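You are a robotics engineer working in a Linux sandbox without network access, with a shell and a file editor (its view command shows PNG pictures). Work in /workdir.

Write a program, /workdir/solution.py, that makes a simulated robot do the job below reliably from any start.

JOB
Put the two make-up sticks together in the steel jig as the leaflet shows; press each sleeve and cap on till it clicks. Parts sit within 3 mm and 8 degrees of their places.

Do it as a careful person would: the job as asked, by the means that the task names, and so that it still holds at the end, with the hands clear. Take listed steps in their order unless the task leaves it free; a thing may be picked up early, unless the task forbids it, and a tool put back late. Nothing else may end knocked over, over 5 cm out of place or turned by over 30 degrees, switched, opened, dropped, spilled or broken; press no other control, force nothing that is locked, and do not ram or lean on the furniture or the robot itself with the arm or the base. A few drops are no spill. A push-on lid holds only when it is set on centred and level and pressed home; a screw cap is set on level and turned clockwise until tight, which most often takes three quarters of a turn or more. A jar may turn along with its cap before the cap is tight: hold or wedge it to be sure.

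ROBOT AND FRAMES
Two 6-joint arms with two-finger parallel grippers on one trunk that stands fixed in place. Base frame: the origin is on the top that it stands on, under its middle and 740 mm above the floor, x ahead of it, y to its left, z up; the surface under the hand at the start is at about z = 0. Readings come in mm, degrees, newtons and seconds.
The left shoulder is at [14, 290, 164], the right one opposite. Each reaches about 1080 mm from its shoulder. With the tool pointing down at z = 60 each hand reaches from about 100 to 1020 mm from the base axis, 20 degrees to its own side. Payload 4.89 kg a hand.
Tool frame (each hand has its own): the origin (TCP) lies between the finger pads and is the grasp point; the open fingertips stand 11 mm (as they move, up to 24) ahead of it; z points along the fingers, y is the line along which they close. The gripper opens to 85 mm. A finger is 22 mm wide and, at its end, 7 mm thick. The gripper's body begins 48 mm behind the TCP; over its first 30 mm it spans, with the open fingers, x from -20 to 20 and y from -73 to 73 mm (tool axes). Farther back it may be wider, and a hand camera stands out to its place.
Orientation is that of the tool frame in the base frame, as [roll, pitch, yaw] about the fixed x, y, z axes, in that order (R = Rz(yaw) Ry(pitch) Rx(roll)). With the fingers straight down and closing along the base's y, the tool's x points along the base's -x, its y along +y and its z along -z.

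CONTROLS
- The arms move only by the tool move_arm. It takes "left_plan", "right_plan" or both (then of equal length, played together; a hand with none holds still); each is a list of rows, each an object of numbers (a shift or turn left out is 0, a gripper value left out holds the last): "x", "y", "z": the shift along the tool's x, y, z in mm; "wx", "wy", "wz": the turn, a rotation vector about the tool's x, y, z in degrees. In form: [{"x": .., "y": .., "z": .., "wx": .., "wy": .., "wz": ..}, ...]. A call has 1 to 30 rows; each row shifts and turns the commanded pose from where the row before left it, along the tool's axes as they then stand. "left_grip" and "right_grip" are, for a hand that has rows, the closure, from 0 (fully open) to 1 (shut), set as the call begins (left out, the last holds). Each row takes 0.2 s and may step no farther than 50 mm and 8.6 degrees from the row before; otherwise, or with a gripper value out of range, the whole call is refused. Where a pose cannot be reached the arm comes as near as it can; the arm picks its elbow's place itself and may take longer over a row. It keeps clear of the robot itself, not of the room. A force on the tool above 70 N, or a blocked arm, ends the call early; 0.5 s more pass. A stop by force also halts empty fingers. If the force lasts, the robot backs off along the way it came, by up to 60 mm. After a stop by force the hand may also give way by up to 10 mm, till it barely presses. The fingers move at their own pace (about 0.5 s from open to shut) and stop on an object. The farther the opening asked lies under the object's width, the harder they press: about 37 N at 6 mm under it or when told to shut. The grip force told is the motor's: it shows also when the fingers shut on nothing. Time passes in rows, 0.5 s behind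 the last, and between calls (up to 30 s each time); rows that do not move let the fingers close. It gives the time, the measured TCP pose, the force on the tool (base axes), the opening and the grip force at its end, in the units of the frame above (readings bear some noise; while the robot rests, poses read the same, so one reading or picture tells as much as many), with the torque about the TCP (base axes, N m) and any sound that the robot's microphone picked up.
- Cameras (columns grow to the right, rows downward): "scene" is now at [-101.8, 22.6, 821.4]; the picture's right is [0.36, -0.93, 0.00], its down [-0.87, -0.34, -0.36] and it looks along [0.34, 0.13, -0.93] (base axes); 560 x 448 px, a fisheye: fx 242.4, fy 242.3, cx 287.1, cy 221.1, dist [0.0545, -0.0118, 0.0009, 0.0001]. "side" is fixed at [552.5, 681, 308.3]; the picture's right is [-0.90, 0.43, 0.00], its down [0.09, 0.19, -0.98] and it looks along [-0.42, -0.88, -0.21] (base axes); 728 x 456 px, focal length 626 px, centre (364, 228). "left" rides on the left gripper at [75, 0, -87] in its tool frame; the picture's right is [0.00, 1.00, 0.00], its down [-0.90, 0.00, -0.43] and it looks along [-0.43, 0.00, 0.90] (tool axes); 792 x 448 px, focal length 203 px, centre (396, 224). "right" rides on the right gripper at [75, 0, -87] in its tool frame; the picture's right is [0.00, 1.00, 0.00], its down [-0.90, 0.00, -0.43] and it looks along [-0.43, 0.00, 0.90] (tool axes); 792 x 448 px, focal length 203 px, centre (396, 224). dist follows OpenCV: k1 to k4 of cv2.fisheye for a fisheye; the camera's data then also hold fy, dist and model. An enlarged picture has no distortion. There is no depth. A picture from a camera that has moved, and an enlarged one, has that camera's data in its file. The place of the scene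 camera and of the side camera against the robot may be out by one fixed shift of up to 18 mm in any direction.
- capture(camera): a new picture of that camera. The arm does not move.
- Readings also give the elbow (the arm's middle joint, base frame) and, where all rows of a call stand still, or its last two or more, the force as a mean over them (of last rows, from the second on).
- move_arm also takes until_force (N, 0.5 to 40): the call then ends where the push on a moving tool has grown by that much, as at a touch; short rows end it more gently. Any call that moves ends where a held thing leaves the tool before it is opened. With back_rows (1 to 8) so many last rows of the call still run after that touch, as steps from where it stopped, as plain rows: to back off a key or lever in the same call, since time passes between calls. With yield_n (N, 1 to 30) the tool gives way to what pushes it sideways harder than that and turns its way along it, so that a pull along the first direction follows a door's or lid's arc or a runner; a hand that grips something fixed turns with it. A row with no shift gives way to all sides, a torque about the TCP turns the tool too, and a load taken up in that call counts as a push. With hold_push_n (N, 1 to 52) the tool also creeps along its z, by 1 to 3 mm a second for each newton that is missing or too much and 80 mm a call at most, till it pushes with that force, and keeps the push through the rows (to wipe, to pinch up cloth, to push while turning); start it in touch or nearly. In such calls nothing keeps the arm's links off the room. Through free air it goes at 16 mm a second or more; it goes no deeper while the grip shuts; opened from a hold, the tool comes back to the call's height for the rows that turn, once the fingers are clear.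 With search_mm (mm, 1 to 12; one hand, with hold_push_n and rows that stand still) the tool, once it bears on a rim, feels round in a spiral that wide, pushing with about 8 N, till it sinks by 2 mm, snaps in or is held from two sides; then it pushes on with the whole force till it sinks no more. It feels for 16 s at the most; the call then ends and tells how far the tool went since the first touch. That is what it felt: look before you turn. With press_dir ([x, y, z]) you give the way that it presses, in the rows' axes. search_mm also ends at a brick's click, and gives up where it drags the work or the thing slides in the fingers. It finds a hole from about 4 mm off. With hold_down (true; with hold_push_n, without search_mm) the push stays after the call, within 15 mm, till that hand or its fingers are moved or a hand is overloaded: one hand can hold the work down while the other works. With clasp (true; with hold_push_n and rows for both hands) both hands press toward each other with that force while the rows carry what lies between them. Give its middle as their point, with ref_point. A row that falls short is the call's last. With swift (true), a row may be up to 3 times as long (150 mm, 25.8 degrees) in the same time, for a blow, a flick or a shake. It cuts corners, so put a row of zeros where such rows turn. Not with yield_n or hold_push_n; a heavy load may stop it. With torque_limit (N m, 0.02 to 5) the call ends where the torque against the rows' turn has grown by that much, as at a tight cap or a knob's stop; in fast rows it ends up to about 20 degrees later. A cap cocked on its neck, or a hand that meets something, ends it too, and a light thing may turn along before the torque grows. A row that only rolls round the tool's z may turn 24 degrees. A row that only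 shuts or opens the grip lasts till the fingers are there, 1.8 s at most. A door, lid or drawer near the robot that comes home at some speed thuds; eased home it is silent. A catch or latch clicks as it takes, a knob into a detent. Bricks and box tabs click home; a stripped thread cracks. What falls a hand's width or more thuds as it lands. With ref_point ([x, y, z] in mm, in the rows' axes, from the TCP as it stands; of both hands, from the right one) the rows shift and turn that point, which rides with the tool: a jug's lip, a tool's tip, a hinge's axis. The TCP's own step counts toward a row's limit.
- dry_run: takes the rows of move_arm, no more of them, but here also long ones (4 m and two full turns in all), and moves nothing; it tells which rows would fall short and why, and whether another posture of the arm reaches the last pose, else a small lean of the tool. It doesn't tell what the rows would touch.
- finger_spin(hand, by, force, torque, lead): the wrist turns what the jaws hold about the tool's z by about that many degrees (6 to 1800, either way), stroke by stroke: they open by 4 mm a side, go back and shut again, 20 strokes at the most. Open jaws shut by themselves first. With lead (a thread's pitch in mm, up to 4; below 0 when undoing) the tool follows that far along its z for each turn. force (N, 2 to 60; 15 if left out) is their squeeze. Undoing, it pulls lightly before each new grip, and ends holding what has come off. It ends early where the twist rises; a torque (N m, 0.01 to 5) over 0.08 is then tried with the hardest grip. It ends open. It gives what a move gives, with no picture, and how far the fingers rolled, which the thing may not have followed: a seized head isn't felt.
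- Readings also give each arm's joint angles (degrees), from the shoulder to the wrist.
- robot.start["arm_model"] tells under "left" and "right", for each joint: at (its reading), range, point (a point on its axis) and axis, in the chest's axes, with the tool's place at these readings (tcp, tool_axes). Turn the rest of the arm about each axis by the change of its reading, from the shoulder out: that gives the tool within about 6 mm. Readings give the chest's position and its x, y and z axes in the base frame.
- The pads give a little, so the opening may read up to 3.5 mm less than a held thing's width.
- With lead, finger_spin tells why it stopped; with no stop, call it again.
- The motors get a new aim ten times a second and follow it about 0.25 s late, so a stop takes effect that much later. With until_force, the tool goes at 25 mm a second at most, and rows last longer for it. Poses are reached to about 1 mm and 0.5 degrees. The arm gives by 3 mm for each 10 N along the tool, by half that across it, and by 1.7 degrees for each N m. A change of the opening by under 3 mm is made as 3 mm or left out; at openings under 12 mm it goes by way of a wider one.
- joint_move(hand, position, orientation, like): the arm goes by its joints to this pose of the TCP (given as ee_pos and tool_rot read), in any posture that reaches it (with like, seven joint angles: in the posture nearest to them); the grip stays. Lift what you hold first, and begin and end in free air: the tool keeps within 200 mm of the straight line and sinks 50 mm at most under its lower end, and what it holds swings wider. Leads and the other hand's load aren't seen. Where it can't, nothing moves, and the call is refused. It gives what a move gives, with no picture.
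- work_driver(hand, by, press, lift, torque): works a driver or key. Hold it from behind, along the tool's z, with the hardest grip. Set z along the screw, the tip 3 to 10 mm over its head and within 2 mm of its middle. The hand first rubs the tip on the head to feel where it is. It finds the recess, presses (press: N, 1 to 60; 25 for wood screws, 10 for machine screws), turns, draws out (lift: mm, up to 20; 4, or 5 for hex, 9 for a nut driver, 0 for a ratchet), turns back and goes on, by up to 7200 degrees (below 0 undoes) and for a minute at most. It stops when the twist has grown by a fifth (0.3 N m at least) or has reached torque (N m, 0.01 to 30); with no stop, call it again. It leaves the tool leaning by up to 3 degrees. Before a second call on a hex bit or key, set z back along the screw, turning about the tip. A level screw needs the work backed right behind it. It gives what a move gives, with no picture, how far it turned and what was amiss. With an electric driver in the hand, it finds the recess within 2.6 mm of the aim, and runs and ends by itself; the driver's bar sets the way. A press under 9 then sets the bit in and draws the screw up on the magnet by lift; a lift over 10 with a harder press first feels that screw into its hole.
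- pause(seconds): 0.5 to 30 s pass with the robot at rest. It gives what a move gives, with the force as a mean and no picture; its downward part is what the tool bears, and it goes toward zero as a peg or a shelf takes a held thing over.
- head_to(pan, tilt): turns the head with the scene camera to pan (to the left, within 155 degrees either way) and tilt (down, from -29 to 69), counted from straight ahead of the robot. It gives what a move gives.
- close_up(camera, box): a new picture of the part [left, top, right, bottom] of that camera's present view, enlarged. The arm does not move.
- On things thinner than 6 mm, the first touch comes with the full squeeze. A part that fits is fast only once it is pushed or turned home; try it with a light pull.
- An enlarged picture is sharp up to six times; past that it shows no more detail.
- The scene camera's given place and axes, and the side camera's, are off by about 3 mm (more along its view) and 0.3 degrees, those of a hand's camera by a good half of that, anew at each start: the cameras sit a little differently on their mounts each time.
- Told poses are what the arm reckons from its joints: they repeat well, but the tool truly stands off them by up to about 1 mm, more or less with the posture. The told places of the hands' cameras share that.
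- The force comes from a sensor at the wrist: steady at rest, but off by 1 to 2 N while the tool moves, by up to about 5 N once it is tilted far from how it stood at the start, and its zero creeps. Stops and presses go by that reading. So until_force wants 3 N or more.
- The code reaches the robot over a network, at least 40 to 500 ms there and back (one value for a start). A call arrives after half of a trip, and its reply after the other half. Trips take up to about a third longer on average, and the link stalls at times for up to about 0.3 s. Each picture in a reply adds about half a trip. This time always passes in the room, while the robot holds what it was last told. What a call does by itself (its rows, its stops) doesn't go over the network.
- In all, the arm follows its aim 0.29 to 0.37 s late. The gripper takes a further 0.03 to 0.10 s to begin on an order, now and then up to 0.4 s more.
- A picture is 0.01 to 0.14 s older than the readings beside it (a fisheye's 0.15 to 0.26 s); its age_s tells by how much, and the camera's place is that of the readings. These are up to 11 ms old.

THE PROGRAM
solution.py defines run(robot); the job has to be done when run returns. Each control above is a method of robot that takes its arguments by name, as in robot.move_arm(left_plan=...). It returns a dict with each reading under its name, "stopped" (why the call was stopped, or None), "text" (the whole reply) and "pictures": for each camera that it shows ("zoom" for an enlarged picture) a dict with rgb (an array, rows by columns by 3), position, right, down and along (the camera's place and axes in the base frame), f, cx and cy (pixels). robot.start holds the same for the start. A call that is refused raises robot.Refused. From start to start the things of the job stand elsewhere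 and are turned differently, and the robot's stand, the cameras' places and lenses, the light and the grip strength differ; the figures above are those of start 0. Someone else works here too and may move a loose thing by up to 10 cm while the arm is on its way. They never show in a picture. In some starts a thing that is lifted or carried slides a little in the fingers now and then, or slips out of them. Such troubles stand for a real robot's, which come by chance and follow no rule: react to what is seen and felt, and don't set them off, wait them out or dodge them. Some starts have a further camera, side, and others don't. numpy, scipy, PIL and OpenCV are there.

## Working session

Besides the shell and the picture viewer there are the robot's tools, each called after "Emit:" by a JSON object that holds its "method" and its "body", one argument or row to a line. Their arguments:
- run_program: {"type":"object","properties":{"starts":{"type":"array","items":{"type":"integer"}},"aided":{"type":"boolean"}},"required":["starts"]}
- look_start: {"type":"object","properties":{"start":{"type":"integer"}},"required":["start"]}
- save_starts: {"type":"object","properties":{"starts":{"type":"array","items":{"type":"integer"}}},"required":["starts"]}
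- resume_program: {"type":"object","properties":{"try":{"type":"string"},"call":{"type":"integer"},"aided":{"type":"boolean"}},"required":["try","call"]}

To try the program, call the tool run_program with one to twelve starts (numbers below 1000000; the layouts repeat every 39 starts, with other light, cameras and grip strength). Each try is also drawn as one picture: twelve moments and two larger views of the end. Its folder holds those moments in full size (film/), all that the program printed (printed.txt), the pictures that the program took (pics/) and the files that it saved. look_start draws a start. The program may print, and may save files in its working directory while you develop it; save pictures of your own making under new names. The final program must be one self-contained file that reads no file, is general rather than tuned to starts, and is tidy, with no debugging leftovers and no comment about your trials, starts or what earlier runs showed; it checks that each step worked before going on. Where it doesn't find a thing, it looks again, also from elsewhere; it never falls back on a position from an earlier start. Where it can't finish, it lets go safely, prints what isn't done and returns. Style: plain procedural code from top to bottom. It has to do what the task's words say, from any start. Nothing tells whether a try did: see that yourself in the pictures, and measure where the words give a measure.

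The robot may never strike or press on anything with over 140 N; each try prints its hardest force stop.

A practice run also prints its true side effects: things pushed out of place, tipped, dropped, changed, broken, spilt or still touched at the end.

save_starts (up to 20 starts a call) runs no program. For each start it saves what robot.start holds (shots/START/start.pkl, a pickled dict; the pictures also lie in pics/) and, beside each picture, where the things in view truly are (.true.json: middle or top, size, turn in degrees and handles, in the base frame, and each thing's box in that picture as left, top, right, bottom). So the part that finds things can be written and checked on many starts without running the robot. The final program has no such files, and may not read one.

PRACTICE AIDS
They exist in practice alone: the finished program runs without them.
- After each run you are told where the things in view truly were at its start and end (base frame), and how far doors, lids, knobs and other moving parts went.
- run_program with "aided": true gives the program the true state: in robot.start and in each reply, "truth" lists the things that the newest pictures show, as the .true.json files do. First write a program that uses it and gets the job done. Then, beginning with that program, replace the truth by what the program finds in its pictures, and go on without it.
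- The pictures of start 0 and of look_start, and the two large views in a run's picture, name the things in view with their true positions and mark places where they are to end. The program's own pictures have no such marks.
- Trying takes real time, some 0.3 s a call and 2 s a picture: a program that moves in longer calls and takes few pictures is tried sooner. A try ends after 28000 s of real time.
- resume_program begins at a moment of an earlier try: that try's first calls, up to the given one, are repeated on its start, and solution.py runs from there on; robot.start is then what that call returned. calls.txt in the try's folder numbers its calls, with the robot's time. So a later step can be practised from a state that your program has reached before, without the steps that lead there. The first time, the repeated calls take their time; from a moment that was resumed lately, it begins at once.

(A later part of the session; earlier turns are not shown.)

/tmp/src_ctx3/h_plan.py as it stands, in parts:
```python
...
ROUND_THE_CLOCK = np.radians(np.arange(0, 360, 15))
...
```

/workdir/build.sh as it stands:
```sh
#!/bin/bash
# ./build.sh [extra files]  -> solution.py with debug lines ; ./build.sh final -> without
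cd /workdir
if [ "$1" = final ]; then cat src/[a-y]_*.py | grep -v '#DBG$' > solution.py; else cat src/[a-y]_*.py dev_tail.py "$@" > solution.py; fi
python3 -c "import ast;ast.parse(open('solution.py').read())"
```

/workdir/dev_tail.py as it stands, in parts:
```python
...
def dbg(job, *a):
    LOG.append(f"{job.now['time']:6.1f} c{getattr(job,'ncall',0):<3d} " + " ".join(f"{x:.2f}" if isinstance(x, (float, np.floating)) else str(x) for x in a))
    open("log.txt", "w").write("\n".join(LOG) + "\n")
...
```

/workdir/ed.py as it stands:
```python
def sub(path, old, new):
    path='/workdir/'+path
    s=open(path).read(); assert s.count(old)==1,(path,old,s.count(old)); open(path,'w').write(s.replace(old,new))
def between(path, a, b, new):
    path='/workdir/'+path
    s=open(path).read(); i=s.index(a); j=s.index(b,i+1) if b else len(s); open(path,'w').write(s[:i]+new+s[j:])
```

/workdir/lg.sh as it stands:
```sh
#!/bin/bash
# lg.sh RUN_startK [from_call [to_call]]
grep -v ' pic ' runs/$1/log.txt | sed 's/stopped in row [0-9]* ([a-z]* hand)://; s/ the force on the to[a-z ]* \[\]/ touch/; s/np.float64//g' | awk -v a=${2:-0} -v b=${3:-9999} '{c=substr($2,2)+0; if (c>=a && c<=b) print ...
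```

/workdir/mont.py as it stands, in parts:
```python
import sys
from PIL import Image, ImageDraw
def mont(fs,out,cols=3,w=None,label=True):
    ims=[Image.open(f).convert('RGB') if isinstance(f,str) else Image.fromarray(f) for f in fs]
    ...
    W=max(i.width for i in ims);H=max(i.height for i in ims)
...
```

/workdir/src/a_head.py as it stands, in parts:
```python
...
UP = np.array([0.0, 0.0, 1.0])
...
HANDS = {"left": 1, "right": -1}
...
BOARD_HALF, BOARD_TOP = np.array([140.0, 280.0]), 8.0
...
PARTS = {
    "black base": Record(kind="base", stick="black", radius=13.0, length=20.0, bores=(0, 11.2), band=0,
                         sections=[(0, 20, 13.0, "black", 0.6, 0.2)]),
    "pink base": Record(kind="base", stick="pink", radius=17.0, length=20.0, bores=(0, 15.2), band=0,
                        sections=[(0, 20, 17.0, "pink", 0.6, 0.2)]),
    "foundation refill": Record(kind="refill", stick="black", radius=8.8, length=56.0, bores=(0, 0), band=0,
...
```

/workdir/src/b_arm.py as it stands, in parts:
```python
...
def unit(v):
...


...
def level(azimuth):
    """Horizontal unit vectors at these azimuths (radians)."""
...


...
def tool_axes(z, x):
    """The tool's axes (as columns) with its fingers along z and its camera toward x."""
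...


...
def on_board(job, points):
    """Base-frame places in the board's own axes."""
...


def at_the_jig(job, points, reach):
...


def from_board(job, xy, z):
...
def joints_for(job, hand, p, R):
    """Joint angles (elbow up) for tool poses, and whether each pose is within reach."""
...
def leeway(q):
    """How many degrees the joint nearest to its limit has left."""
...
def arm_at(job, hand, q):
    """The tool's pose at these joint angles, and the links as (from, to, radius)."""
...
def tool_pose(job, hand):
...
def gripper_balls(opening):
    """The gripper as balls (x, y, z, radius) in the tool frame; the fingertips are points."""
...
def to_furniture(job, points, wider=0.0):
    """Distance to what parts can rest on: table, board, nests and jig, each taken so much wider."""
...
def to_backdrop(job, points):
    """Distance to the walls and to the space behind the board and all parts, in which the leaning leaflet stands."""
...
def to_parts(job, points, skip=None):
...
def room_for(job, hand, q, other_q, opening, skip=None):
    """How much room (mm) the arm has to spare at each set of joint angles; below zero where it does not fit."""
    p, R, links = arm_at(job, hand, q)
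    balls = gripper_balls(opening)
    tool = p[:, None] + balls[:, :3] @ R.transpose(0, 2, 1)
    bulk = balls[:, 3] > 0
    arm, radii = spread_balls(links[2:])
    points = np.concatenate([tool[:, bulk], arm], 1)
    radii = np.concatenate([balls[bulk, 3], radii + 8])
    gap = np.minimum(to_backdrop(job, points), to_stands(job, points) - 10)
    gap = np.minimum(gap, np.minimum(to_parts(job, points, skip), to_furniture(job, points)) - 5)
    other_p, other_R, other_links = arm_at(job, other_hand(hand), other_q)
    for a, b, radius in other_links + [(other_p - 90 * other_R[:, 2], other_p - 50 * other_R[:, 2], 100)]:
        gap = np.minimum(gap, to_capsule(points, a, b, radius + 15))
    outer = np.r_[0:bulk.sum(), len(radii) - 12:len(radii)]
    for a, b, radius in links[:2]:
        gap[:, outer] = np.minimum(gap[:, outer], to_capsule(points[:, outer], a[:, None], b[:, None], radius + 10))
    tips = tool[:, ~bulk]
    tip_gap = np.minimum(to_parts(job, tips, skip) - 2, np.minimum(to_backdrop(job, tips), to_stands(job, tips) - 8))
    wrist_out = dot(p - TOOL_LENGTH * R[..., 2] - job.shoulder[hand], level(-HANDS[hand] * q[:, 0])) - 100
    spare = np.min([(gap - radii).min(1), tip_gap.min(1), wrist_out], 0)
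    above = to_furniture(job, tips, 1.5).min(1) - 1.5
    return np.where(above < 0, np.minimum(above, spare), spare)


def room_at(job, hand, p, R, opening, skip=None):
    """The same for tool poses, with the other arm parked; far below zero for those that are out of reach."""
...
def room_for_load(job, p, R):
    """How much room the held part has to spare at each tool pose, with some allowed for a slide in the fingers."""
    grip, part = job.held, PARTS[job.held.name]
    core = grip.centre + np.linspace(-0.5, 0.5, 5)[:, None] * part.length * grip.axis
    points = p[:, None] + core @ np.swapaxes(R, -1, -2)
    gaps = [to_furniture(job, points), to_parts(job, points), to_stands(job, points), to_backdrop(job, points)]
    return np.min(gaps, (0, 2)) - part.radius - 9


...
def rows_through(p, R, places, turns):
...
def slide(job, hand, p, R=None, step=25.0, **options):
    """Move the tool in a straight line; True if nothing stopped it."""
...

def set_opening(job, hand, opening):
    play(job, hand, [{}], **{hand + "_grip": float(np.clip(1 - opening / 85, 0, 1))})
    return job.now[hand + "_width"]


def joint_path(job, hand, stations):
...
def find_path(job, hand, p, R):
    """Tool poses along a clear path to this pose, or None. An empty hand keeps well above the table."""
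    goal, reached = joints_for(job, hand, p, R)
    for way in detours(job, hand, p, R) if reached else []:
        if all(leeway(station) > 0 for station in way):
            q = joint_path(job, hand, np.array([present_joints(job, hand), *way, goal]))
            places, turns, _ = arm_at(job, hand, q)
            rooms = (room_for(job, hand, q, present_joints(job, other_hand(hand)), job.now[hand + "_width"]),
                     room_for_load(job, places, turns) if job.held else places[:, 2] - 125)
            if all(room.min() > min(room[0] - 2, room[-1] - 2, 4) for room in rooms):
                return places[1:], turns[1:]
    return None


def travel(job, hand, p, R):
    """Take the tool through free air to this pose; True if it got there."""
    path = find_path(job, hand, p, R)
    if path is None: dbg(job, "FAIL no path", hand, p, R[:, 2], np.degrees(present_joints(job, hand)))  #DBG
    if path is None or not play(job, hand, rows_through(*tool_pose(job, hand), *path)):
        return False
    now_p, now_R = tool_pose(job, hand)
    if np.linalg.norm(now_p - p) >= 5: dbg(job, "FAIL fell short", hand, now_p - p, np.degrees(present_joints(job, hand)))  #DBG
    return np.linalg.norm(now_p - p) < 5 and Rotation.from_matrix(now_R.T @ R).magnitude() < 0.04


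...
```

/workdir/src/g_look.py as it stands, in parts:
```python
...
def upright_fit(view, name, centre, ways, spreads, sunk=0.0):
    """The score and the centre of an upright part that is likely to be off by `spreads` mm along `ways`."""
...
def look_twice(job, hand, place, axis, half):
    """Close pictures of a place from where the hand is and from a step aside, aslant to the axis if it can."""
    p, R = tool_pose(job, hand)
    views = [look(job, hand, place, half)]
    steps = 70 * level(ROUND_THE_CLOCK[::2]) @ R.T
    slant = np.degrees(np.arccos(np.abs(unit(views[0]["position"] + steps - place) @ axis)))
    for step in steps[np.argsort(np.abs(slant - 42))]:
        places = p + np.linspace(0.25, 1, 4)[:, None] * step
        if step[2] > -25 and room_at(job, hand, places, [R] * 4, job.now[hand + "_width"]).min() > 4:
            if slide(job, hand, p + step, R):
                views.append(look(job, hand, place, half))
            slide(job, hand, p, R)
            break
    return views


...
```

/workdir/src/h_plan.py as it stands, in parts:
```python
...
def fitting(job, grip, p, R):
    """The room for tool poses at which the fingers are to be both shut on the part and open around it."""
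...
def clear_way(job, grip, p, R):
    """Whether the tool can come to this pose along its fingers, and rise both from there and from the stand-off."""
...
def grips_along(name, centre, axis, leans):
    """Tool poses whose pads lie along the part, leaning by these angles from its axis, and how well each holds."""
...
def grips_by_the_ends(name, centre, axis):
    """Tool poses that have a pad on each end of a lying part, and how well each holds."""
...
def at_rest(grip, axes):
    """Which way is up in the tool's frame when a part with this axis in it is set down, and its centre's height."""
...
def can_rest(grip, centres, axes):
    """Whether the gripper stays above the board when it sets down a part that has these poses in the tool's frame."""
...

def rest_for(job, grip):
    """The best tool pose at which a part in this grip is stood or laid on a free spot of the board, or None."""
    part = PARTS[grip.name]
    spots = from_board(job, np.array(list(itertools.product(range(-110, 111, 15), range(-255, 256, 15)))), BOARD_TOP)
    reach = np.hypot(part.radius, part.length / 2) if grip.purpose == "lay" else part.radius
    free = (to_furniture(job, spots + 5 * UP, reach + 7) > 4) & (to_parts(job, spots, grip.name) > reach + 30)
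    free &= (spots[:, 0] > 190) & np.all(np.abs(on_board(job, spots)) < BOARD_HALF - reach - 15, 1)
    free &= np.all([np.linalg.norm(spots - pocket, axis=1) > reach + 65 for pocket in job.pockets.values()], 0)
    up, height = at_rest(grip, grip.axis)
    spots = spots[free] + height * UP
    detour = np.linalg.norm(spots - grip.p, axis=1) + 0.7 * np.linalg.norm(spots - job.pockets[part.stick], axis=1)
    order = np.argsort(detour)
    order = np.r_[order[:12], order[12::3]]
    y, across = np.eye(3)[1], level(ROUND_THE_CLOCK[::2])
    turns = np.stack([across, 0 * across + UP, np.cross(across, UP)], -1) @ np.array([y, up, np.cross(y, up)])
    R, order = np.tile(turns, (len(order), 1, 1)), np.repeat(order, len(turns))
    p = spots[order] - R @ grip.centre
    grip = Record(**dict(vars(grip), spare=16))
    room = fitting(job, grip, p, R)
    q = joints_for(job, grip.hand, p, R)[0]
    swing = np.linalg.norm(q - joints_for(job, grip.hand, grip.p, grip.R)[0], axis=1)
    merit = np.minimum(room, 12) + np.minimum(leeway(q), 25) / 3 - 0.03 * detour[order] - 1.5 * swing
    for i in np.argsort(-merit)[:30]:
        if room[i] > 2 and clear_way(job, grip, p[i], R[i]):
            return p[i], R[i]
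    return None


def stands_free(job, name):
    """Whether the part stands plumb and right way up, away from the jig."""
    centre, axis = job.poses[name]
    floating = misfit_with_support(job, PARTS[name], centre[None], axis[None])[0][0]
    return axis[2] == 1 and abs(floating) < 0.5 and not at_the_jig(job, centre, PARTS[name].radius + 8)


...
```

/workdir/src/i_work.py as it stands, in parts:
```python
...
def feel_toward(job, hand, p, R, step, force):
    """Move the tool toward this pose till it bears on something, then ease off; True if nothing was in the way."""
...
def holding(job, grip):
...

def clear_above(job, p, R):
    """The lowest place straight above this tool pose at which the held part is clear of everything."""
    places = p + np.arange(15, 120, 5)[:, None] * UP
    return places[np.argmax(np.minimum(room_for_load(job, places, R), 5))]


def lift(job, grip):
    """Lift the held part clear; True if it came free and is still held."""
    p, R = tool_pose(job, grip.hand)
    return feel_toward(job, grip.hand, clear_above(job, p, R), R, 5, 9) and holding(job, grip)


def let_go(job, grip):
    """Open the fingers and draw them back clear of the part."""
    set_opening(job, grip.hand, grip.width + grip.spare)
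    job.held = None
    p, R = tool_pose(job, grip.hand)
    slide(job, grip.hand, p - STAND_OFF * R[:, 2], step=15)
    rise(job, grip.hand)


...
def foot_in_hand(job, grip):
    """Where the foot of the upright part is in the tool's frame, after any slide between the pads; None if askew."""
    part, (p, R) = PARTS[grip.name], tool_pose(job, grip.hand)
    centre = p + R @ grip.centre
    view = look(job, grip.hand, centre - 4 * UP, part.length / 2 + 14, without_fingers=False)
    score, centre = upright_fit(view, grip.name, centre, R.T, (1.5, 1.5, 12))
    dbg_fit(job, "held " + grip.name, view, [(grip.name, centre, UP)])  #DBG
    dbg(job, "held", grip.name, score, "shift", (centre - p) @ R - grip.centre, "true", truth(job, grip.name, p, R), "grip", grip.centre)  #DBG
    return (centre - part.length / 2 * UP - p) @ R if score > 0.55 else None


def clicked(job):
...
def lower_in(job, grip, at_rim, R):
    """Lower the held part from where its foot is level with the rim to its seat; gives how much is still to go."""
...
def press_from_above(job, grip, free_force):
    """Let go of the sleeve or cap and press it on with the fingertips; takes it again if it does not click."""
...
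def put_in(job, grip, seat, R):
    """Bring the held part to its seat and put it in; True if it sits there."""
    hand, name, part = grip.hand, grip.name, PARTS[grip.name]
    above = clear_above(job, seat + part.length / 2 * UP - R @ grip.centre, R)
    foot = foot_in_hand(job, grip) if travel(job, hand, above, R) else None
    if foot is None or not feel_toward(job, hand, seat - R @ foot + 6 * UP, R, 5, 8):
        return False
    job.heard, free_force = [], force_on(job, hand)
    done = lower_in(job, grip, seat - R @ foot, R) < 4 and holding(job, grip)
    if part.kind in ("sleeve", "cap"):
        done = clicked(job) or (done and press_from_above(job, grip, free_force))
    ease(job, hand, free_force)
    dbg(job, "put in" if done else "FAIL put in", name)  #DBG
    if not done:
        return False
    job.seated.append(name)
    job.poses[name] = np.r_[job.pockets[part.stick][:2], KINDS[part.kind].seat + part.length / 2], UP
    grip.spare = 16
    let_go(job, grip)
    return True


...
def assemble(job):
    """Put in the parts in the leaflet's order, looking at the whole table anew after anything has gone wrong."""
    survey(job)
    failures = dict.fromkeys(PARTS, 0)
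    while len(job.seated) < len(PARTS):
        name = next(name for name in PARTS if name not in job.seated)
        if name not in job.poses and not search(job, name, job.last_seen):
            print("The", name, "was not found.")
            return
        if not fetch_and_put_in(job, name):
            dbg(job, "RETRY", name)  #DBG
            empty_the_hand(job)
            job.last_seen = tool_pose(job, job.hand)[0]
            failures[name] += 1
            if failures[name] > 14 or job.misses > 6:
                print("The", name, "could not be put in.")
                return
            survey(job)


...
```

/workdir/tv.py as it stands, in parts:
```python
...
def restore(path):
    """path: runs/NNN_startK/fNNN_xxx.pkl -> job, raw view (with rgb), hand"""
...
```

```bash
cd /workdir && W=150 ./lg.sh 016_start14 215 290 | grep -v "survey\| stack "; grep " pic .*black_cap" runs/016_start14/log.txt | awk '{print $2,$4}' | head -14 | tr '\n' ' '; ls runs/016_start36/*.jpg | tail -15 | head -2; grep " pic " runs/016_start21/log.txt | grep "c176\|c194" ; grep " pic " runs/016_start16/log.txt | grep "c376"; grep " pic " runs/016_start12/log.txt | grep "c184"
```

```text
 457.9 c215 put in wide sleeve
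 471.0 c224 close black cap black c 1.22 [360.2  96.   23.4] 90 ([357.0, 95.0, 21.0], 90)
 477.2 c227 take black cap stand left short 7.28 spare 16 w 26.00 z [-0.33 -0.08 -0.94] x [ 0.91  0.21 -0.34]
 477.2 c227 FAIL take black cap 42.50
 481.3 c230 RETRY black cap
 504.8 c240 close black cap black c 1.28 [362.7  49.8  22.8] 89 ([363.0, 49.0, 21.0], 90)
 511.8 c243 take black cap stand left short 0.69 spare 16 w 26.00 z [-0.12  0.7  -0.71] x [-0.12  0.7   0.71]
 523.1 c247   !  the held thing left the too []
 523.1 c247 RETRY black cap
 548.9 c258 close black cap black c 1.55 [371.2  26.6  34.7] 1 ([371.0, 27.0, 33.0], 0)
 571.8 c270 close black cap black c 1.52 [369.9  27.9  35.2] 1 ([371.0, 27.0, 33.0], 0)
 578.1 c273 take black cap put in left short 0.47 spare 16 w 26.00 z [ 0.  0. -1.] x [-0.71  0.71  0.  ]
 588.9 c278 held black cap 1.20 shift [ 2.05 -0.31 -3.58] true ([0.1, 0.3, 16.8], 0) grip [ 0.24 -0.   16.7 ]
 595.0 c280   down [ 0.63 -0.09 41.68] rim at 43.00
 608.0 c281   !  it sank and bears again, or  []
 608.0 c281   search [-0.47 -1.69  4.38]
 608.0 c281 FAIL put in black cap
 613.0 c284 held black cap 1.16 shift [ 2.19 -0.25 -3.72] true ([-0.4, 0.4, 16.8], 0) grip [ 0.24 -0.   16.7 ]
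 618.8 c286   down [ 0.02  0.26 41.62] rim at 43.00
 630.2 c287   !  it sank and bears again, or  []
 630.2 c287   search [ 2.32 -2.04  5.02]
 630.2 c287 FAIL put in black cap
 645.6 c290 set down black cap at [370.52  24.23  33.  ] off [ 0.26 -0.43 -0.2 ]
c224 f033_a_black_cap c224 f034_b_black_cap c240 f037_a_black_cap c240 f038_b_black_cap c258 f041_a_black_cap c258 f042_b_black_cap c270 f044_a_black_cap c270 f045_b_black_cap c278 f046_held_black_cap c284 f047_held_black_cap c304 f049_a_black_cap c304 f050_b_black_cap c312 f051_held_black_cap c318 f052_held_black_cap runs/016_start36/f017_b_foundation_refill.jpg
runs/016_start36/f018_survey.jpg
 331.7 c176 pic f027_a_slim_sleeve
 331.7 c176 pic f028_b_slim_sleeve
 359.6 c194 pic f029_a_slim_sleeve
 359.6 c194 pic f030_b_slim_sleeve
 802.0 c376 pic f055_a_pink_cap
 802.0 c376 pic f056_b_pink_cap
 372.2 c184 pic f029_a_slim_sleeve
 372.2 c184 pic f030_b_slim_sleeve
```

```bash
cd /workdir && python3 mont.py /tmp/m.png 3 560 runs/016_start14/f033*.jpg runs/016_start14/f034*.jpg runs/016_start14/f044*.jpg runs/016_start14/f045*.jpg runs/016_start14/f046*.jpg runs/016_start36/f018*.jpg runs/016_start12/f029*.jpg runs/016_start12/f030*.jpg runs/016_start16/f055*.jpg
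```

```text
(no output)
```

View /tmp/m.png

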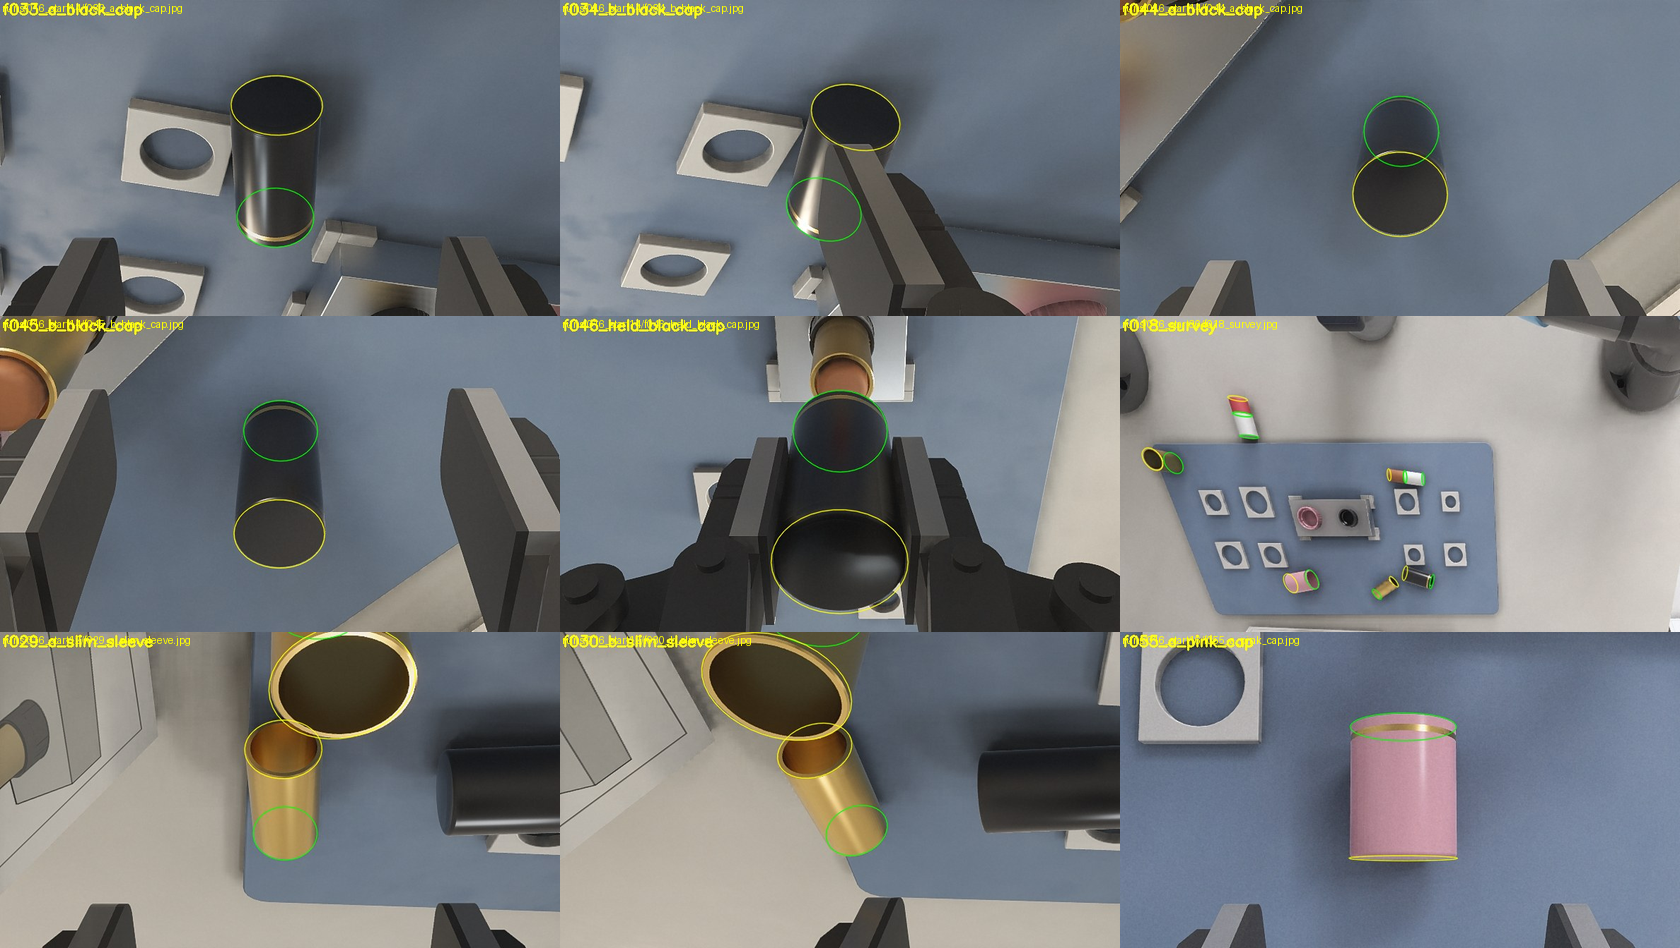

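```bash
cd /workdir && cat > t13.py <<'E'
from tv import *
import sys
def diag(path,name):
    job,v,hand=restore(path); c,a=job.poses[name]; part=PARTS[name]
    print(path[5:],name,c.round(),a.round(2),'board',on_board(job,c).round(), job.board.round())
    for purpose,leans in (("stand",[30,45,60,70]),("lay",[60,75,90,105,120,135,150]),("lay","ends")):
        for hand in HANDS:
          for ax in ([a,-a] if part.kind=='sleeve' else [a]):
            w,(p,R,m)=(part.length,grips_by_the_ends(name,c,ax)) if leans=='ends' else (2*part.radius,grips_along(name,c,ax,leans))
            g=Record(name=name,purpose=purpose,hand=hand,width=w,spare=9)
            cs,axs=((c-p)[:,None]@R)[:,0],ax@R
            cr=can_rest(g,cs,axs); reach=joints_for(job,hand,p,R)[1]; room=fitting(job,g,p,R); ok=np.flatnonzero(cr&(room>0))
            cw=[i for i in ok if clear_way(job,g,p[i],R[i])]
            rs=[rest_for(job,Record(**vars(g),p=p[i],R=R[i],centre=cs[i],axis=axs[i])) is not None for i in cw[::max(1,len(cw)//8)]]
            print('  ',purpose,str(leans)[:5],hand,'n',len(p),'rest',cr.sum(),'reach',(cr&reach).sum(),'room',len(ok),'way',len(cw),'spot',sum(rs),'/',len(rs))
if __name__=='__main__':
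    for a,b in zip(sys.argv[1::2],sys.argv[2::2]): diag(glob.glob('runs/'+a+'*.pkl')[0],b)
E
python3 t13.py 016_start36/f019 "foundation refill" 016_start21/f029 "slim sleeve" 016_start16/f057 "pink cap"
python3 - <<'E'
from tv import *
job,v,hand=restore('runs/016_start12/f029_a_slim_sleeve.pkl')
q=np.radians([36.7,37.4,88.6,67.1,110.3,-11.8]); p,R,links=arm_at(job,'left',q); print(p,R.T)
for a,b,r in links: print(a.round(),b.round(),r)
print(job.poses)
E
```

```text
016_start36/f019_survey.pkl foundation refill [227.  29.  17.] [-0.11 -0.99  0.  ] board [-86. 134.] [ 313. -105.]
   stand [30,  left n 1002 rest 429 reach 398 room 0 way 0 spot 0 / 0
   stand [30,  right n 1002 rest 429 reach 363 room 0 way 0 spot 0 / 0
   lay [60,  left n 1668 rest 684 reach 605 room 14 way 14 spot 0 / 14
   lay [60,  right n 1668 rest 684 reach 646 room 14 way 14 spot 0 / 14
   lay ends left n 162 rest 162 reach 162 room 74 way 73 spot 0 / 9
   lay ends right n 162 rest 162 reach 162 room 74 way 68 spot 0 / 9
016_start21/f029_a_slim_sleeve.pkl slim sleeve [417. 187.  19.] [ 0.87  0.5  -0.  ] board [100.  90.] [317.  97.]
   stand [30,  left n 1070 rest 606 reach 547 room 0 way 0 spot 0 / 0
   stand [30,  left n 1070 rest 606 reach 534 room 0 way 0 spot 0 / 0
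   stand [30,  right n 1070 rest 606 reach 211 room 0 way 0 spot 0 / 0
   stand [30,  right n 1070 rest 606 reach 531 room 0 way 0 spot 0 / 0
   lay [60,  left n 1736 rest 864 reach 692 room 130 way 130 spot 9 / 9
   lay [60,  left n 1736 rest 864 reach 688 room 133 way 133 spot 9 / 9
   lay [60,  right n 1736 rest 864 reach 740 room 129 way 129 spot 9 / 9
   lay [60,  right n 1736 rest 864 reach 718 room 132 way 132 spot 9 / 9
   lay ends left n 162 rest 162 reach 126 room 79 way 79 spot 9 / 9
   lay ends left n 162 rest 162 reach 126 room 79 way 79 spot 9 / 9
   lay ends right n 162 rest 162 reach 162 room 92 way 89 spot 9 / 9
   lay ends right n 162 rest 162 reach 162 room 92 way 89 spot 9 / 9
016_start16/f057_a_pink_cap.pkl pink cap [288. -65.  25.] [ 1. -0. -0.] board [ 70. -60.] [218.  -4.]
   stand [30,  left n 1044 rest 584 reach 520 room 0 way 0 spot 0 / 0
   stand [30,  right n 1044 rest 584 reach 528 room 0 way 0 spot 0 / 0
   lay [60,  left n 1728 rest 1616 reach 1592 room 289 way 287 spot 9 / 9
   lay [60,  right n 1728 rest 1616 reach 1262 room 297 way 297 spot 9 / 9
   lay ends left n 162 rest 162 reach 162 room 136 way 129 spot 9 / 9
   lay ends right n 162 rest 162 reach 126 room 113 way 113 spot 9 / 9
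[377.02 121.36  68.25] [[-0.24  0.42  0.87]
 [ 0.87  0.5   0.  ]
 [-0.44  0.76 -0.48]]
[ 60. 420. 164.] [-27. 304. 164.] 64
[-22. 309. 164.] [185. 155. 502.] 54
[267. 266. 502.] [180. 149. 502.] 64
[267. 266. 502.] [521.  76. 271.] 48
[530.  88. 271.] [441. -31. 271.] 46
[435. -27. 284.] [483. -62. 185.] 46
[489. -73. 193.] [435.  21. 132.] 42
{'black cap': (array([370.82, 220.8 ,  21.  ]), array([ 0.99,  0.14, -0.  ])), 'slim sleeve': (array([445.08, 230.77,  18.71]), array([ 0.07, -1.  ,  0.  ])), 'wide sleeve': (array([437.34, 165.61,  25.37]), array([0., 0., 1.])), 'pink cap': (array([413.56, -43.12,  27.04]), array([-0.16,  0.98, -0.1 ])), 'black base': (array([284.79,  78.28,  30.  ]), array([0., 0., 1.])), 'pink base': (array([284.79,  12.28,  30.  ]), array([0., 0., 1.])), 'foundation refill': (array([284.79,  78.28,  55.  ]), array([0., 0., 1.])), 'blush refill': (array([284.79,  12.28,  51.  ]), array([0., 0., 1.]))}
```

```bash
cd /workdir && sed -n 188,197p runs/016_start12/calls.txt; cat > dev_x.py <<'E'

def run(robot):
    s=robot.start
    print(s['text'][:900])
    job=Record(robot=robot,now=s,heard=[],ncall=0)
    p,R=tool_pose(job,'left')
    print(robot.dry_run(left_plan=rows_through(p,R,[p-6*UP,p-20*UP],[R,R]))['text'])
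    robot.capture(camera='scene'); robot.capture(camera='left')
E
./build.sh dev_x.py; python3 - <<'E'
from t13 import *
job,v,hand=restore('runs/016_start21/f029_a_slim_sleeve.pkl'); name='slim sleeve'; c,a=job.poses[name]
p,R,m=grips_along(name,c,-a,[45]); i=np.flatnonzero(np.abs(R[:,2,1])<0.01)[:8]
balls=gripper_balls(30.6)
for k in i[:4]:
    t=p[k]+balls[:,:3]@R[k].T; b=balls[:,3]>0
    print(p[k].round(),R[k][:,2],room_at(job,'left',p[k],R[k],30.6,name),(to_furniture(job,t[~b],1.5)).min(),(to_furniture(job,t[b])-balls[b,3]).min(),(to_parts(job,t,name)-balls[:,3]).min(),(to_backdrop(job,t)-balls[:,3]).min())
print(job.poses)
E
```

```text
188 383.5 s move_arm
189 384.6 s move_arm
190 386.1 s move_arm
191 393.3 s move_arm
192 394.5 s move_arm
193 396.1 s move_arm
194 397.5 s move_arm
195 399.3 s move_arm
196 400.5 s move_arm
197 401.7 s move_arm
[409. 182.  37.] [ 0.61  0.35 -0.71] [-7.97] 4.2150681002002734 22.058708596920418 -2.9698878183552964 35.46855599066752
[411. 183.  35.] [ 0.61  0.35 -0.71] [-6.64] 2.4473011472339046 20.828668413124802 -1.641772212833633 33.19308906230856
[412. 184.  33.] [ 0.61  0.35 -0.71] [-5.17] 0.6795341942675357 19.695747429243696 -0.1747213140924373 30.91762213394956
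[415. 185.  30.] [ 0.61  0.35 -0.71] [-3.65] -2.1488929304786524 18.105884662702394 2.236784288624765 27.276875048575192
{'black cap': (array([213.84, 349.87,  21.02]), array([ 0.9 , -0.44, -0.  ])), 'wide sleeve': (array([416.47,  -7.37,  25.56]), array([0., 0., 1.])), 'pink cap': (array([205.97,  16.27,  25.03]), array([-0.8,  0.6, -0. ])), 'black base': (array([286.97, 129.93,  30.  ]), array([0., 0., 1.])), 'pink base': (array([286.91,  63.93,  30.  ]), array([0., 0., 1.])), 'foundation refill': (array([286.97, 129.93,  55.  ]), array([0., 0., 1.])), 'blush refill': (array([286.91,  63.93,  51.  ]), array([0., 0., 1.])), 'slim sleeve': (array([417.21, 186.54,  18.8 ]), array([ 0.87,  0.5 , -0.  ]))}
```

Emit:
{"method": "resume_program", "body": {
  "try": "016_start12",
  "call": 192,
  "aided": true
}}

```text
start 12: the program ran to its end; ended at 396 s after 3 calls; force stops 0; side effects: sticks foundation sleeve is still touched; picture: runs/017_start12/film.png
truly, at the start (base frame, mm): black twist base middle [360.0, 332.0, 15.0], turned 165.0 degrees; foundation refill middle [287.0, 316.0, 36.0], turned 111.0 degrees; pink twist base middle [386.0, -225.0, 18.0], turned -152.0 degrees; blush refill middle [144.0, -202.0, 12.0], turned -89.0 degrees; slim gold sleeve middle [444.0, 231.0, 19.0], turned -175.0 degrees; black stick cap middle [371.0, 221.0, 21.0], turned -178.0 degrees; wide gold sleeve middle [437.0, 165.0, 26.0], turned 75.0 degrees; pink stick cap middle [414.0, -41.0, 25.0], turned 150.0 degrees; stick leaflet middle [577.0, 11.0, 133.0], turned -91.0 degrees; blue work board middle [316.0, 45.0, 7.0], turned -90.0 degrees; steel jig middle [286.0, 45.0, 18.0], turned -90.0 degrees
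truly, at the end (base frame, mm): black twist base middle [286.0, 78.0, 30.0], turned 159.0 degrees; foundation refill middle [287.0, 79.0, 55.0], turned 156.0 degrees; pink twist base middle [286.0, 12.0, 30.0], turned 41.0 degrees; blush refill middle [286.0, 11.0, 51.0], turned 176.0 degrees; slim gold sleeve middle [369.0, 136.0, 63.0], turned -55.0 degrees; black stick cap middle [371.0, 221.0, 21.0], turned 98.0 degrees; wide gold sleeve middle [386.0, 118.0, 25.0], turned 76.0 degrees; pink stick cap middle [413.0, -41.0, 25.0], turned -170.0 degrees; blue work board middle [316.0, 45.0, 7.0], turned -90.0 degrees; steel jig middle [286.0, 45.0, 18.0], turned -90.0 degrees; stick leaflet middle [577.0, 11.0, 133.0], turned -91.0 degrees
time: 394.5
left_ee_pos: [377.4, 121.4, 68.6]
left_tool_rot: [179.8, -61.0, 120.1]
left_ft_force: [-5.5, 3.8, 20.7]
left_ft_torque: [0.57, 0.14, 0.03]
left_width: 22.0
left_gripper_force: 27.8
left_joint angles: [36.7, 37.4, 0.0, 88.6, 67.1, 110.3, -11.8]
left_elbow: [262.9, 259.9, 502.1]
right_ee_pos: [379.1, -234.0, 600.9]
right_tool_rot: [-179.9, 0.0, 180.0]
right_ft_force: [0.5, 0.6, -0.7]
right_ft_torque: [-0.09, 0.06, 0.01]
right_width: 40.8
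right_gripper_force: 0.0
right_joint angles: [9.0, -6.9, 0.0, 56.0, 49.0, 90.1, 9.0]
right_elbow: [7.9, -421.0, 586.1]
left joints allow a turn about the tool's z of: [160.0, -180.0]
chest position: [0.1, 0.0, 163.9]
chest axes: [[1.0, 0.0, 0.0003], [0.0, 1.0, 0.0001], [-0.0003, -0.0001, 1.0]]
head pan, tilt: [20.8, 62.8]
every row is in reach
```

```bash
cd /workdir && ./build.sh; python3 - <<'E'
from t13 import *
job,v,hand=restore('runs/016_start21/f029_a_slim_sleeve.pkl'); name='slim sleeve'; c,a=job.poses[name]
for ax in (a,-a):
  for lean in (60,70):
    p,R,m=grips_along(name,c,ax,[lean]); i=np.flatnonzero(np.abs(R[:,2,1])<0.01)
    balls=gripper_balls(30.6)
    for k in i[[5,21]]:
        t=p[k]+balls[:,:3]@R[k].T; b=balls[:,3]>0
        print(lean,p[k].round(),R[k][:,2],R[k][2,0].round(1),room_at(job,'left',p[k],R[k],30.6,name),np.round([(to_furniture(job,t[~b],1.5)).min(),(to_furniture(job,t[b])-balls[b,3]).min(),(to_parts(job,t,name)-balls[:,3]).min(),(to_backdrop(job,t)-balls[:,3]).min()],1), can_rest(Record(name=name,purpose='stand',width=21.6),((c-p[k])@R[k])[None],(ax@R[k])[None]))
E
```

```text
60 [425. 191.  39.] [-0.43 -0.25 -0.87] 0.5 [8.81] [  4.6  36.8 116.    8.8] [False]
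60 [425. 191.  39.] [-0.43 -0.25 -0.87] -0.5 [-24.4] [  4.6  36.8 116.  -24.4] [ True]
70 [422. 189.  40.] [-0.3  -0.17 -0.94] 0.3 [28.01] [  6.3  42.1 100.8  28. ] [False]
70 [421. 189.  38.] [-0.3  -0.17 -0.94] -0.3 [-3.3] [  3.9  39.7 114.5  -3.3] [False]
60 [409. 182.  39.] [ 0.43  0.25 -0.87] 0.5 [18.] [ 4.6 33.8 23.  35.2] [False]
60 [409. 182.  39.] [ 0.43  0.25 -0.87] -0.5 [-16.21] [  4.6  32.1 -11.2  35.2] [ True]
70 [412. 184.  40.] [ 0.3   0.17 -0.94] 0.3 [33.65] [ 6.3 39.8 41.6 33.7] [False]
70 [413. 184.  38.] [ 0.3   0.17 -0.94] -0.3 [2.27] [ 3.9 37.7  7.3 31.7] [False]
```

```bash
cd /workdir && grep -A3 "c60 " runs/016_start22/log.txt | cut -c1-140; python3 - <<'E'
from ed import *
B='src/b_arm.py'; H='src/h_plan.py'; I='src/i_work.py'; G='src/g_look.py'
between(H,'def rest_for(','def stands_free(','''def rest_for(job, grip):
    """The best tool pose at which a part in this grip is stood or laid on the board, ready to be taken again."""
    part, (up, height) = PARTS[grip.name], at_rest(grip, grip.axis)
    y, across = np.eye(3)[1], level(ROUND_THE_CLOCK[::2])
    turns = np.stack([across, 0 * across + UP, np.cross(across, UP)], -1) @ np.array([y, up, np.cross(y, up)])
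    grid = np.array(list(itertools.product(range(-105, 121, 15), range(-255, 256, 15))))
    spots, R = np.repeat(from_board(job, grid, BOARD_TOP + height), len(turns), 0), np.tile(turns, (len(grid), 1, 1))
    core = spots[:, None] + np.array([[-0.5], [0], [0.5]]) * part.length * (R @ grip.axis)[:, None]
    core[..., 2] = BOARD_TOP + 5
    free = (to_furniture(job, core, part.radius + 7) > 4) & (to_parts(job, core, grip.name) > part.radius + 28)
    free &= np.all(np.abs(on_board(job, core)) < BOARD_HALF - part.radius - 12, -1) & (core[..., 0] > 170)
    free = np.flatnonzero((free & ~at_the_jig(job, core, part.radius + 30)).all(1))
    detour = np.linalg.norm(spots - grip.p, axis=1) + 0.7 * np.linalg.norm(spots - job.pockets[part.stick], axis=1)
    free = free[np.argsort(detour[free], kind="stable")]
    free = np.r_[free[:120], free[120::5]]
    spots, R, detour = spots[free], R[free], detour[free]
    p, grip = spots - R @ grip.centre, Record(**dict(vars(grip), spare=16))
    next_z = unit(-(R @ grip.axis) - UP)
    next_R = tool_axes(next_z, UP + (grip.purpose != "lay") * R[..., 1])
    room = room_at(job, grip.hand, spots - 27 * next_z, next_R, 2 * part.radius + 16, grip.name) - 8
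    room[room > 0] = np.minimum(room[room > 0] + 8, fitting(job, grip, p[room > 0], R[room > 0]))
    q = joints_for(job, grip.hand, p, R)[0]
    swing = np.linalg.norm(q - joints_for(job, grip.hand, grip.p, grip.R)[0], axis=1)
    merit = np.minimum(room, 15) + np.minimum(leeway(q), 25) / 3 - 0.03 * detour - 1.5 * swing
    for i in np.argsort(-merit)[:30]:
        if room[i] > 2 and clear_way(job, grip, p[i], R[i]):
            return p[i], R[i]
    return None


''')
sub(B,'''    return np.where(above < 0, np.minimum(above, spare), spare)
''','''    snug = to_furniture(job, tips, 5).min(1) < 1.5
    return np.minimum(spare, np.where(above < 0, above, np.where(snug, 1, np.inf)))
''')
sub(B,'room[-1] - 2, 4) for room','room[-1] - 2, 8) for room')
sub(B,'- part.radius - 9','- part.radius - 4')
between(I,'def clear_above(','def let_go(','''def clear_above(job, p, R):
    """The lowest place straight above this tool pose at which the hand and the held part are clear of everything."""
    places = p + np.arange(15, 120, 5)[:, None] * UP
    room = np.minimum(room_for_load(job, places, R), room_at(job, job.hand, places, [R] * len(places), job.held.width))
    return places[np.argmax(np.minimum(room, 11))]


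def lift(job, grip):
    """Lift the held part clear; True if it came free and is still held."""
    p, R = tool_pose(job, grip.hand)
    above = clear_above(job, p, R)
    for _ in range(3):
        if not holding(job, grip) or feel_toward(job, grip.hand, above, R, 5, 9):
            return holding(job, grip)
    return False


''')
sub(I,'''    score, centre = upright_fit(view, grip.name, centre, R.T, (1.5, 1.5, 12))
''','''    score, slid = upright_fit(view, grip.name, centre, R.T, (1.5, 1.5, 12))
    centre = slid if abs(slid[2] - centre[2]) > 4.5 else upright_fit(view, grip.name, centre, R.T[:2], (2, 2))[1]
''')
sub(I,'''    done = lower_in(job, grip, seat - R @ foot, R) < 4 and holding(job, grip)
    if part.kind in ("sleeve", "cap"):
        done = clicked(job) or (done and press_from_above(job, grip, free_force))
''','''    to_go = lower_in(job, grip, seat - R @ foot, R)
    if part.kind in ("sleeve", "cap"):
        done = clicked(job) or (to_go < 8 and holding(job, grip) and press_from_above(job, grip, free_force))
    else:
        done = to_go < 4 and holding(job, grip)
''')
sub(I,'''            set_opening(job, hand, opening)
            touched = not slide(job, hand, on_top - 6 * UP, turn, step=1.0, until_force=5)
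            dbg(job, "  tips on top", tool_pose(job, hand)[0] - on_top, "w", job.now[hand + "_width"])  #DBG
            if touched:
''','''            over_it = set_opening(job, hand, opening) < opening + 2.5
            if over_it and not slide(job, hand, on_top - 6 * UP, turn, step=1.0, until_force=5):
                dbg(job, "  tips on top", tool_pose(job, hand)[0] - on_top, "w", job.now[hand + "_width"])  #DBG
''')
sub(I,'''        name = next(name for name in PARTS if name not in job.seated)
''','''        name = next(name for name in PARTS if name not in job.seated)
        if job.now["time"] > 1900: return  #DBG
''')
sub(G,'steps = 70 * level(ROUND_THE_CLOCK[::2]) @ R.T','steps = 70 * level(np.radians([0, 90, 120, 150, 180, 210, 240, 270])) @ R.T')
sub(B,'dbg(job, "FAIL fell short", hand, now_p - p,','dbg(job, "FAIL fell short", hand, now_p - p, job.now[hand + "_ft_force"],')
E
./build.sh; python3 t13.py 016_start36/f019 "foundation refill" 016_start16/f057 "pink cap" | grep -v "stand"; python3 t12.py 2 | tail -4; grep -h -B3 "  search" runs/016_start{3,8,12,19,22,27}/log.txt | grep "held\|down\|search" | grep -v pic | cut -c1-130 | head -40
```

```text
 112.1 c60  take pink base put in right short 0.67 spare 16 w 34.00 z [ 0.  0. -1.] x [ 0.5  -0.87  0.  ]
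 115.3 c63    ! stopped in row 2 (right hand): the force on the tool chang []
 115.3 c63  RETRY pink base
 115.3 c63  FAIL still holding pink base
016_start36/f019_survey.pkl foundation refill [227.  29.  17.] [-0.11 -0.99  0.  ] board [-86. 134.] [ 313. -105.]
   lay [60,  left n 1668 rest 684 reach 605 room 14 way 14 spot 14 / 14
   lay [60,  right n 1668 rest 684 reach 646 room 14 way 14 spot 14 / 14
   lay ends left n 162 rest 162 reach 162 room 74 way 73 spot 9 / 9
   lay ends right n 162 rest 162 reach 162 room 74 way 68 spot 9 / 9
016_start16/f057_a_pink_cap.pkl pink cap [288. -65.  25.] [ 1. -0. -0.] board [ 70. -60.] [218.  -4.]
   lay [60,  left n 1728 rest 1616 reach 1592 room 289 way 287 spot 9 / 9
   lay [60,  right n 1728 rest 1616 reach 1262 room 297 way 297 spot 9 / 9
   lay ends left n 162 rest 162 reach 162 room 136 way 129 spot 9 / 9
   lay ends right n 162 rest 162 reach 126 room 113 way 113 spot 9 / 9
[265.82 -54.16] {'black': array([235.68, -21.29,  28.  ]), 'pink': array([235.95, -87.29,  28.  ])}
foundation refill base [60. 37.  9.] board [-156.  -46.] [-0.3 -1.   0. ]
Counter({'stand': 64, 'lay': 35, 'put in': 15, 'lay ends': 5, None: 1}) 0.871135809024175
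  98.5 c42    down [ 0.22 -0.22  8.61] rim at 8.00
 101.3 c43    search [ 0.22 -0.12  1.51]
 210.5 c95    down [-0.33  0.34  7.67] rim at 13.00
 220.4 c96    search [ 1.27 -2.06  1.67]
 369.5 c162   down [0.48 0.4  9.39] rim at 13.00
 374.2 c163   search [0.18 2.   1.99]
 538.1 c238   down [ 0.71 -0.02  3.98] rim at 40.00
 543.1 c239   search [-0.29 -1.72 -0.32]
 686.2 c308   down [-0.75 -0.07 40.49] rim at 43.00
 694.1 c309   search [ 0.95 -0.97  3.59]
 198.7 c99    down [0.03 0.06 5.91] rim at 8.00
 201.3 c100   search [-0.07  0.36 -1.59]
 225.4 c112   down [0.46 0.29 9.06] rim at 13.00
 229.0 c113   search [ 0.26 -0.81  1.96]
 551.0 c264   down [0.46 0.65 5.87] rim at 48.00
 565.7 c265   search [ 1.16 -1.35  2.37]
 628.9 c297   down [ 0.22  0.45 37.12] rim at 40.00
 640.3 c298   search [3.02 0.35 0.82]
 139.2 c77    down [ 0.27 -1.01  5.41] rim at 8.00
 154.0 c78    search [-0.13 -1.51 -3.99]
 226.9 c120   down [0.08 0.1  5.13] rim at 13.00
 230.9 c121   search [ 0.98 -1.9  -2.37]
 433.0 c241   down [ 0.34  0.13 33.08] rim at 40.00
 437.4 c242   search [ 0.74  0.33 -3.32]
 526.9 c292   down [-0.29 -0.14 39.47] rim at 43.00
 534.2 c293   search [-0.49 -0.04  1.67]
 601.0 c335   down [-0.42 -0.18 31.72] rim at 35.00
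 612.2 c336   search [-2.12 -0.18  3.22]
 747.2 c366 held pink cap 1.51 shift [ 0.03 -0.04  0.27] true ([-0.9, -0.7, 19.5], 0) grip [ 0.12 -0.   19.22]
 754.8 c369   down [-0.68 -0.61 29.21] rim at 35.00
 774.6 c370   search [ 1.12 -0.61  0.41]
```

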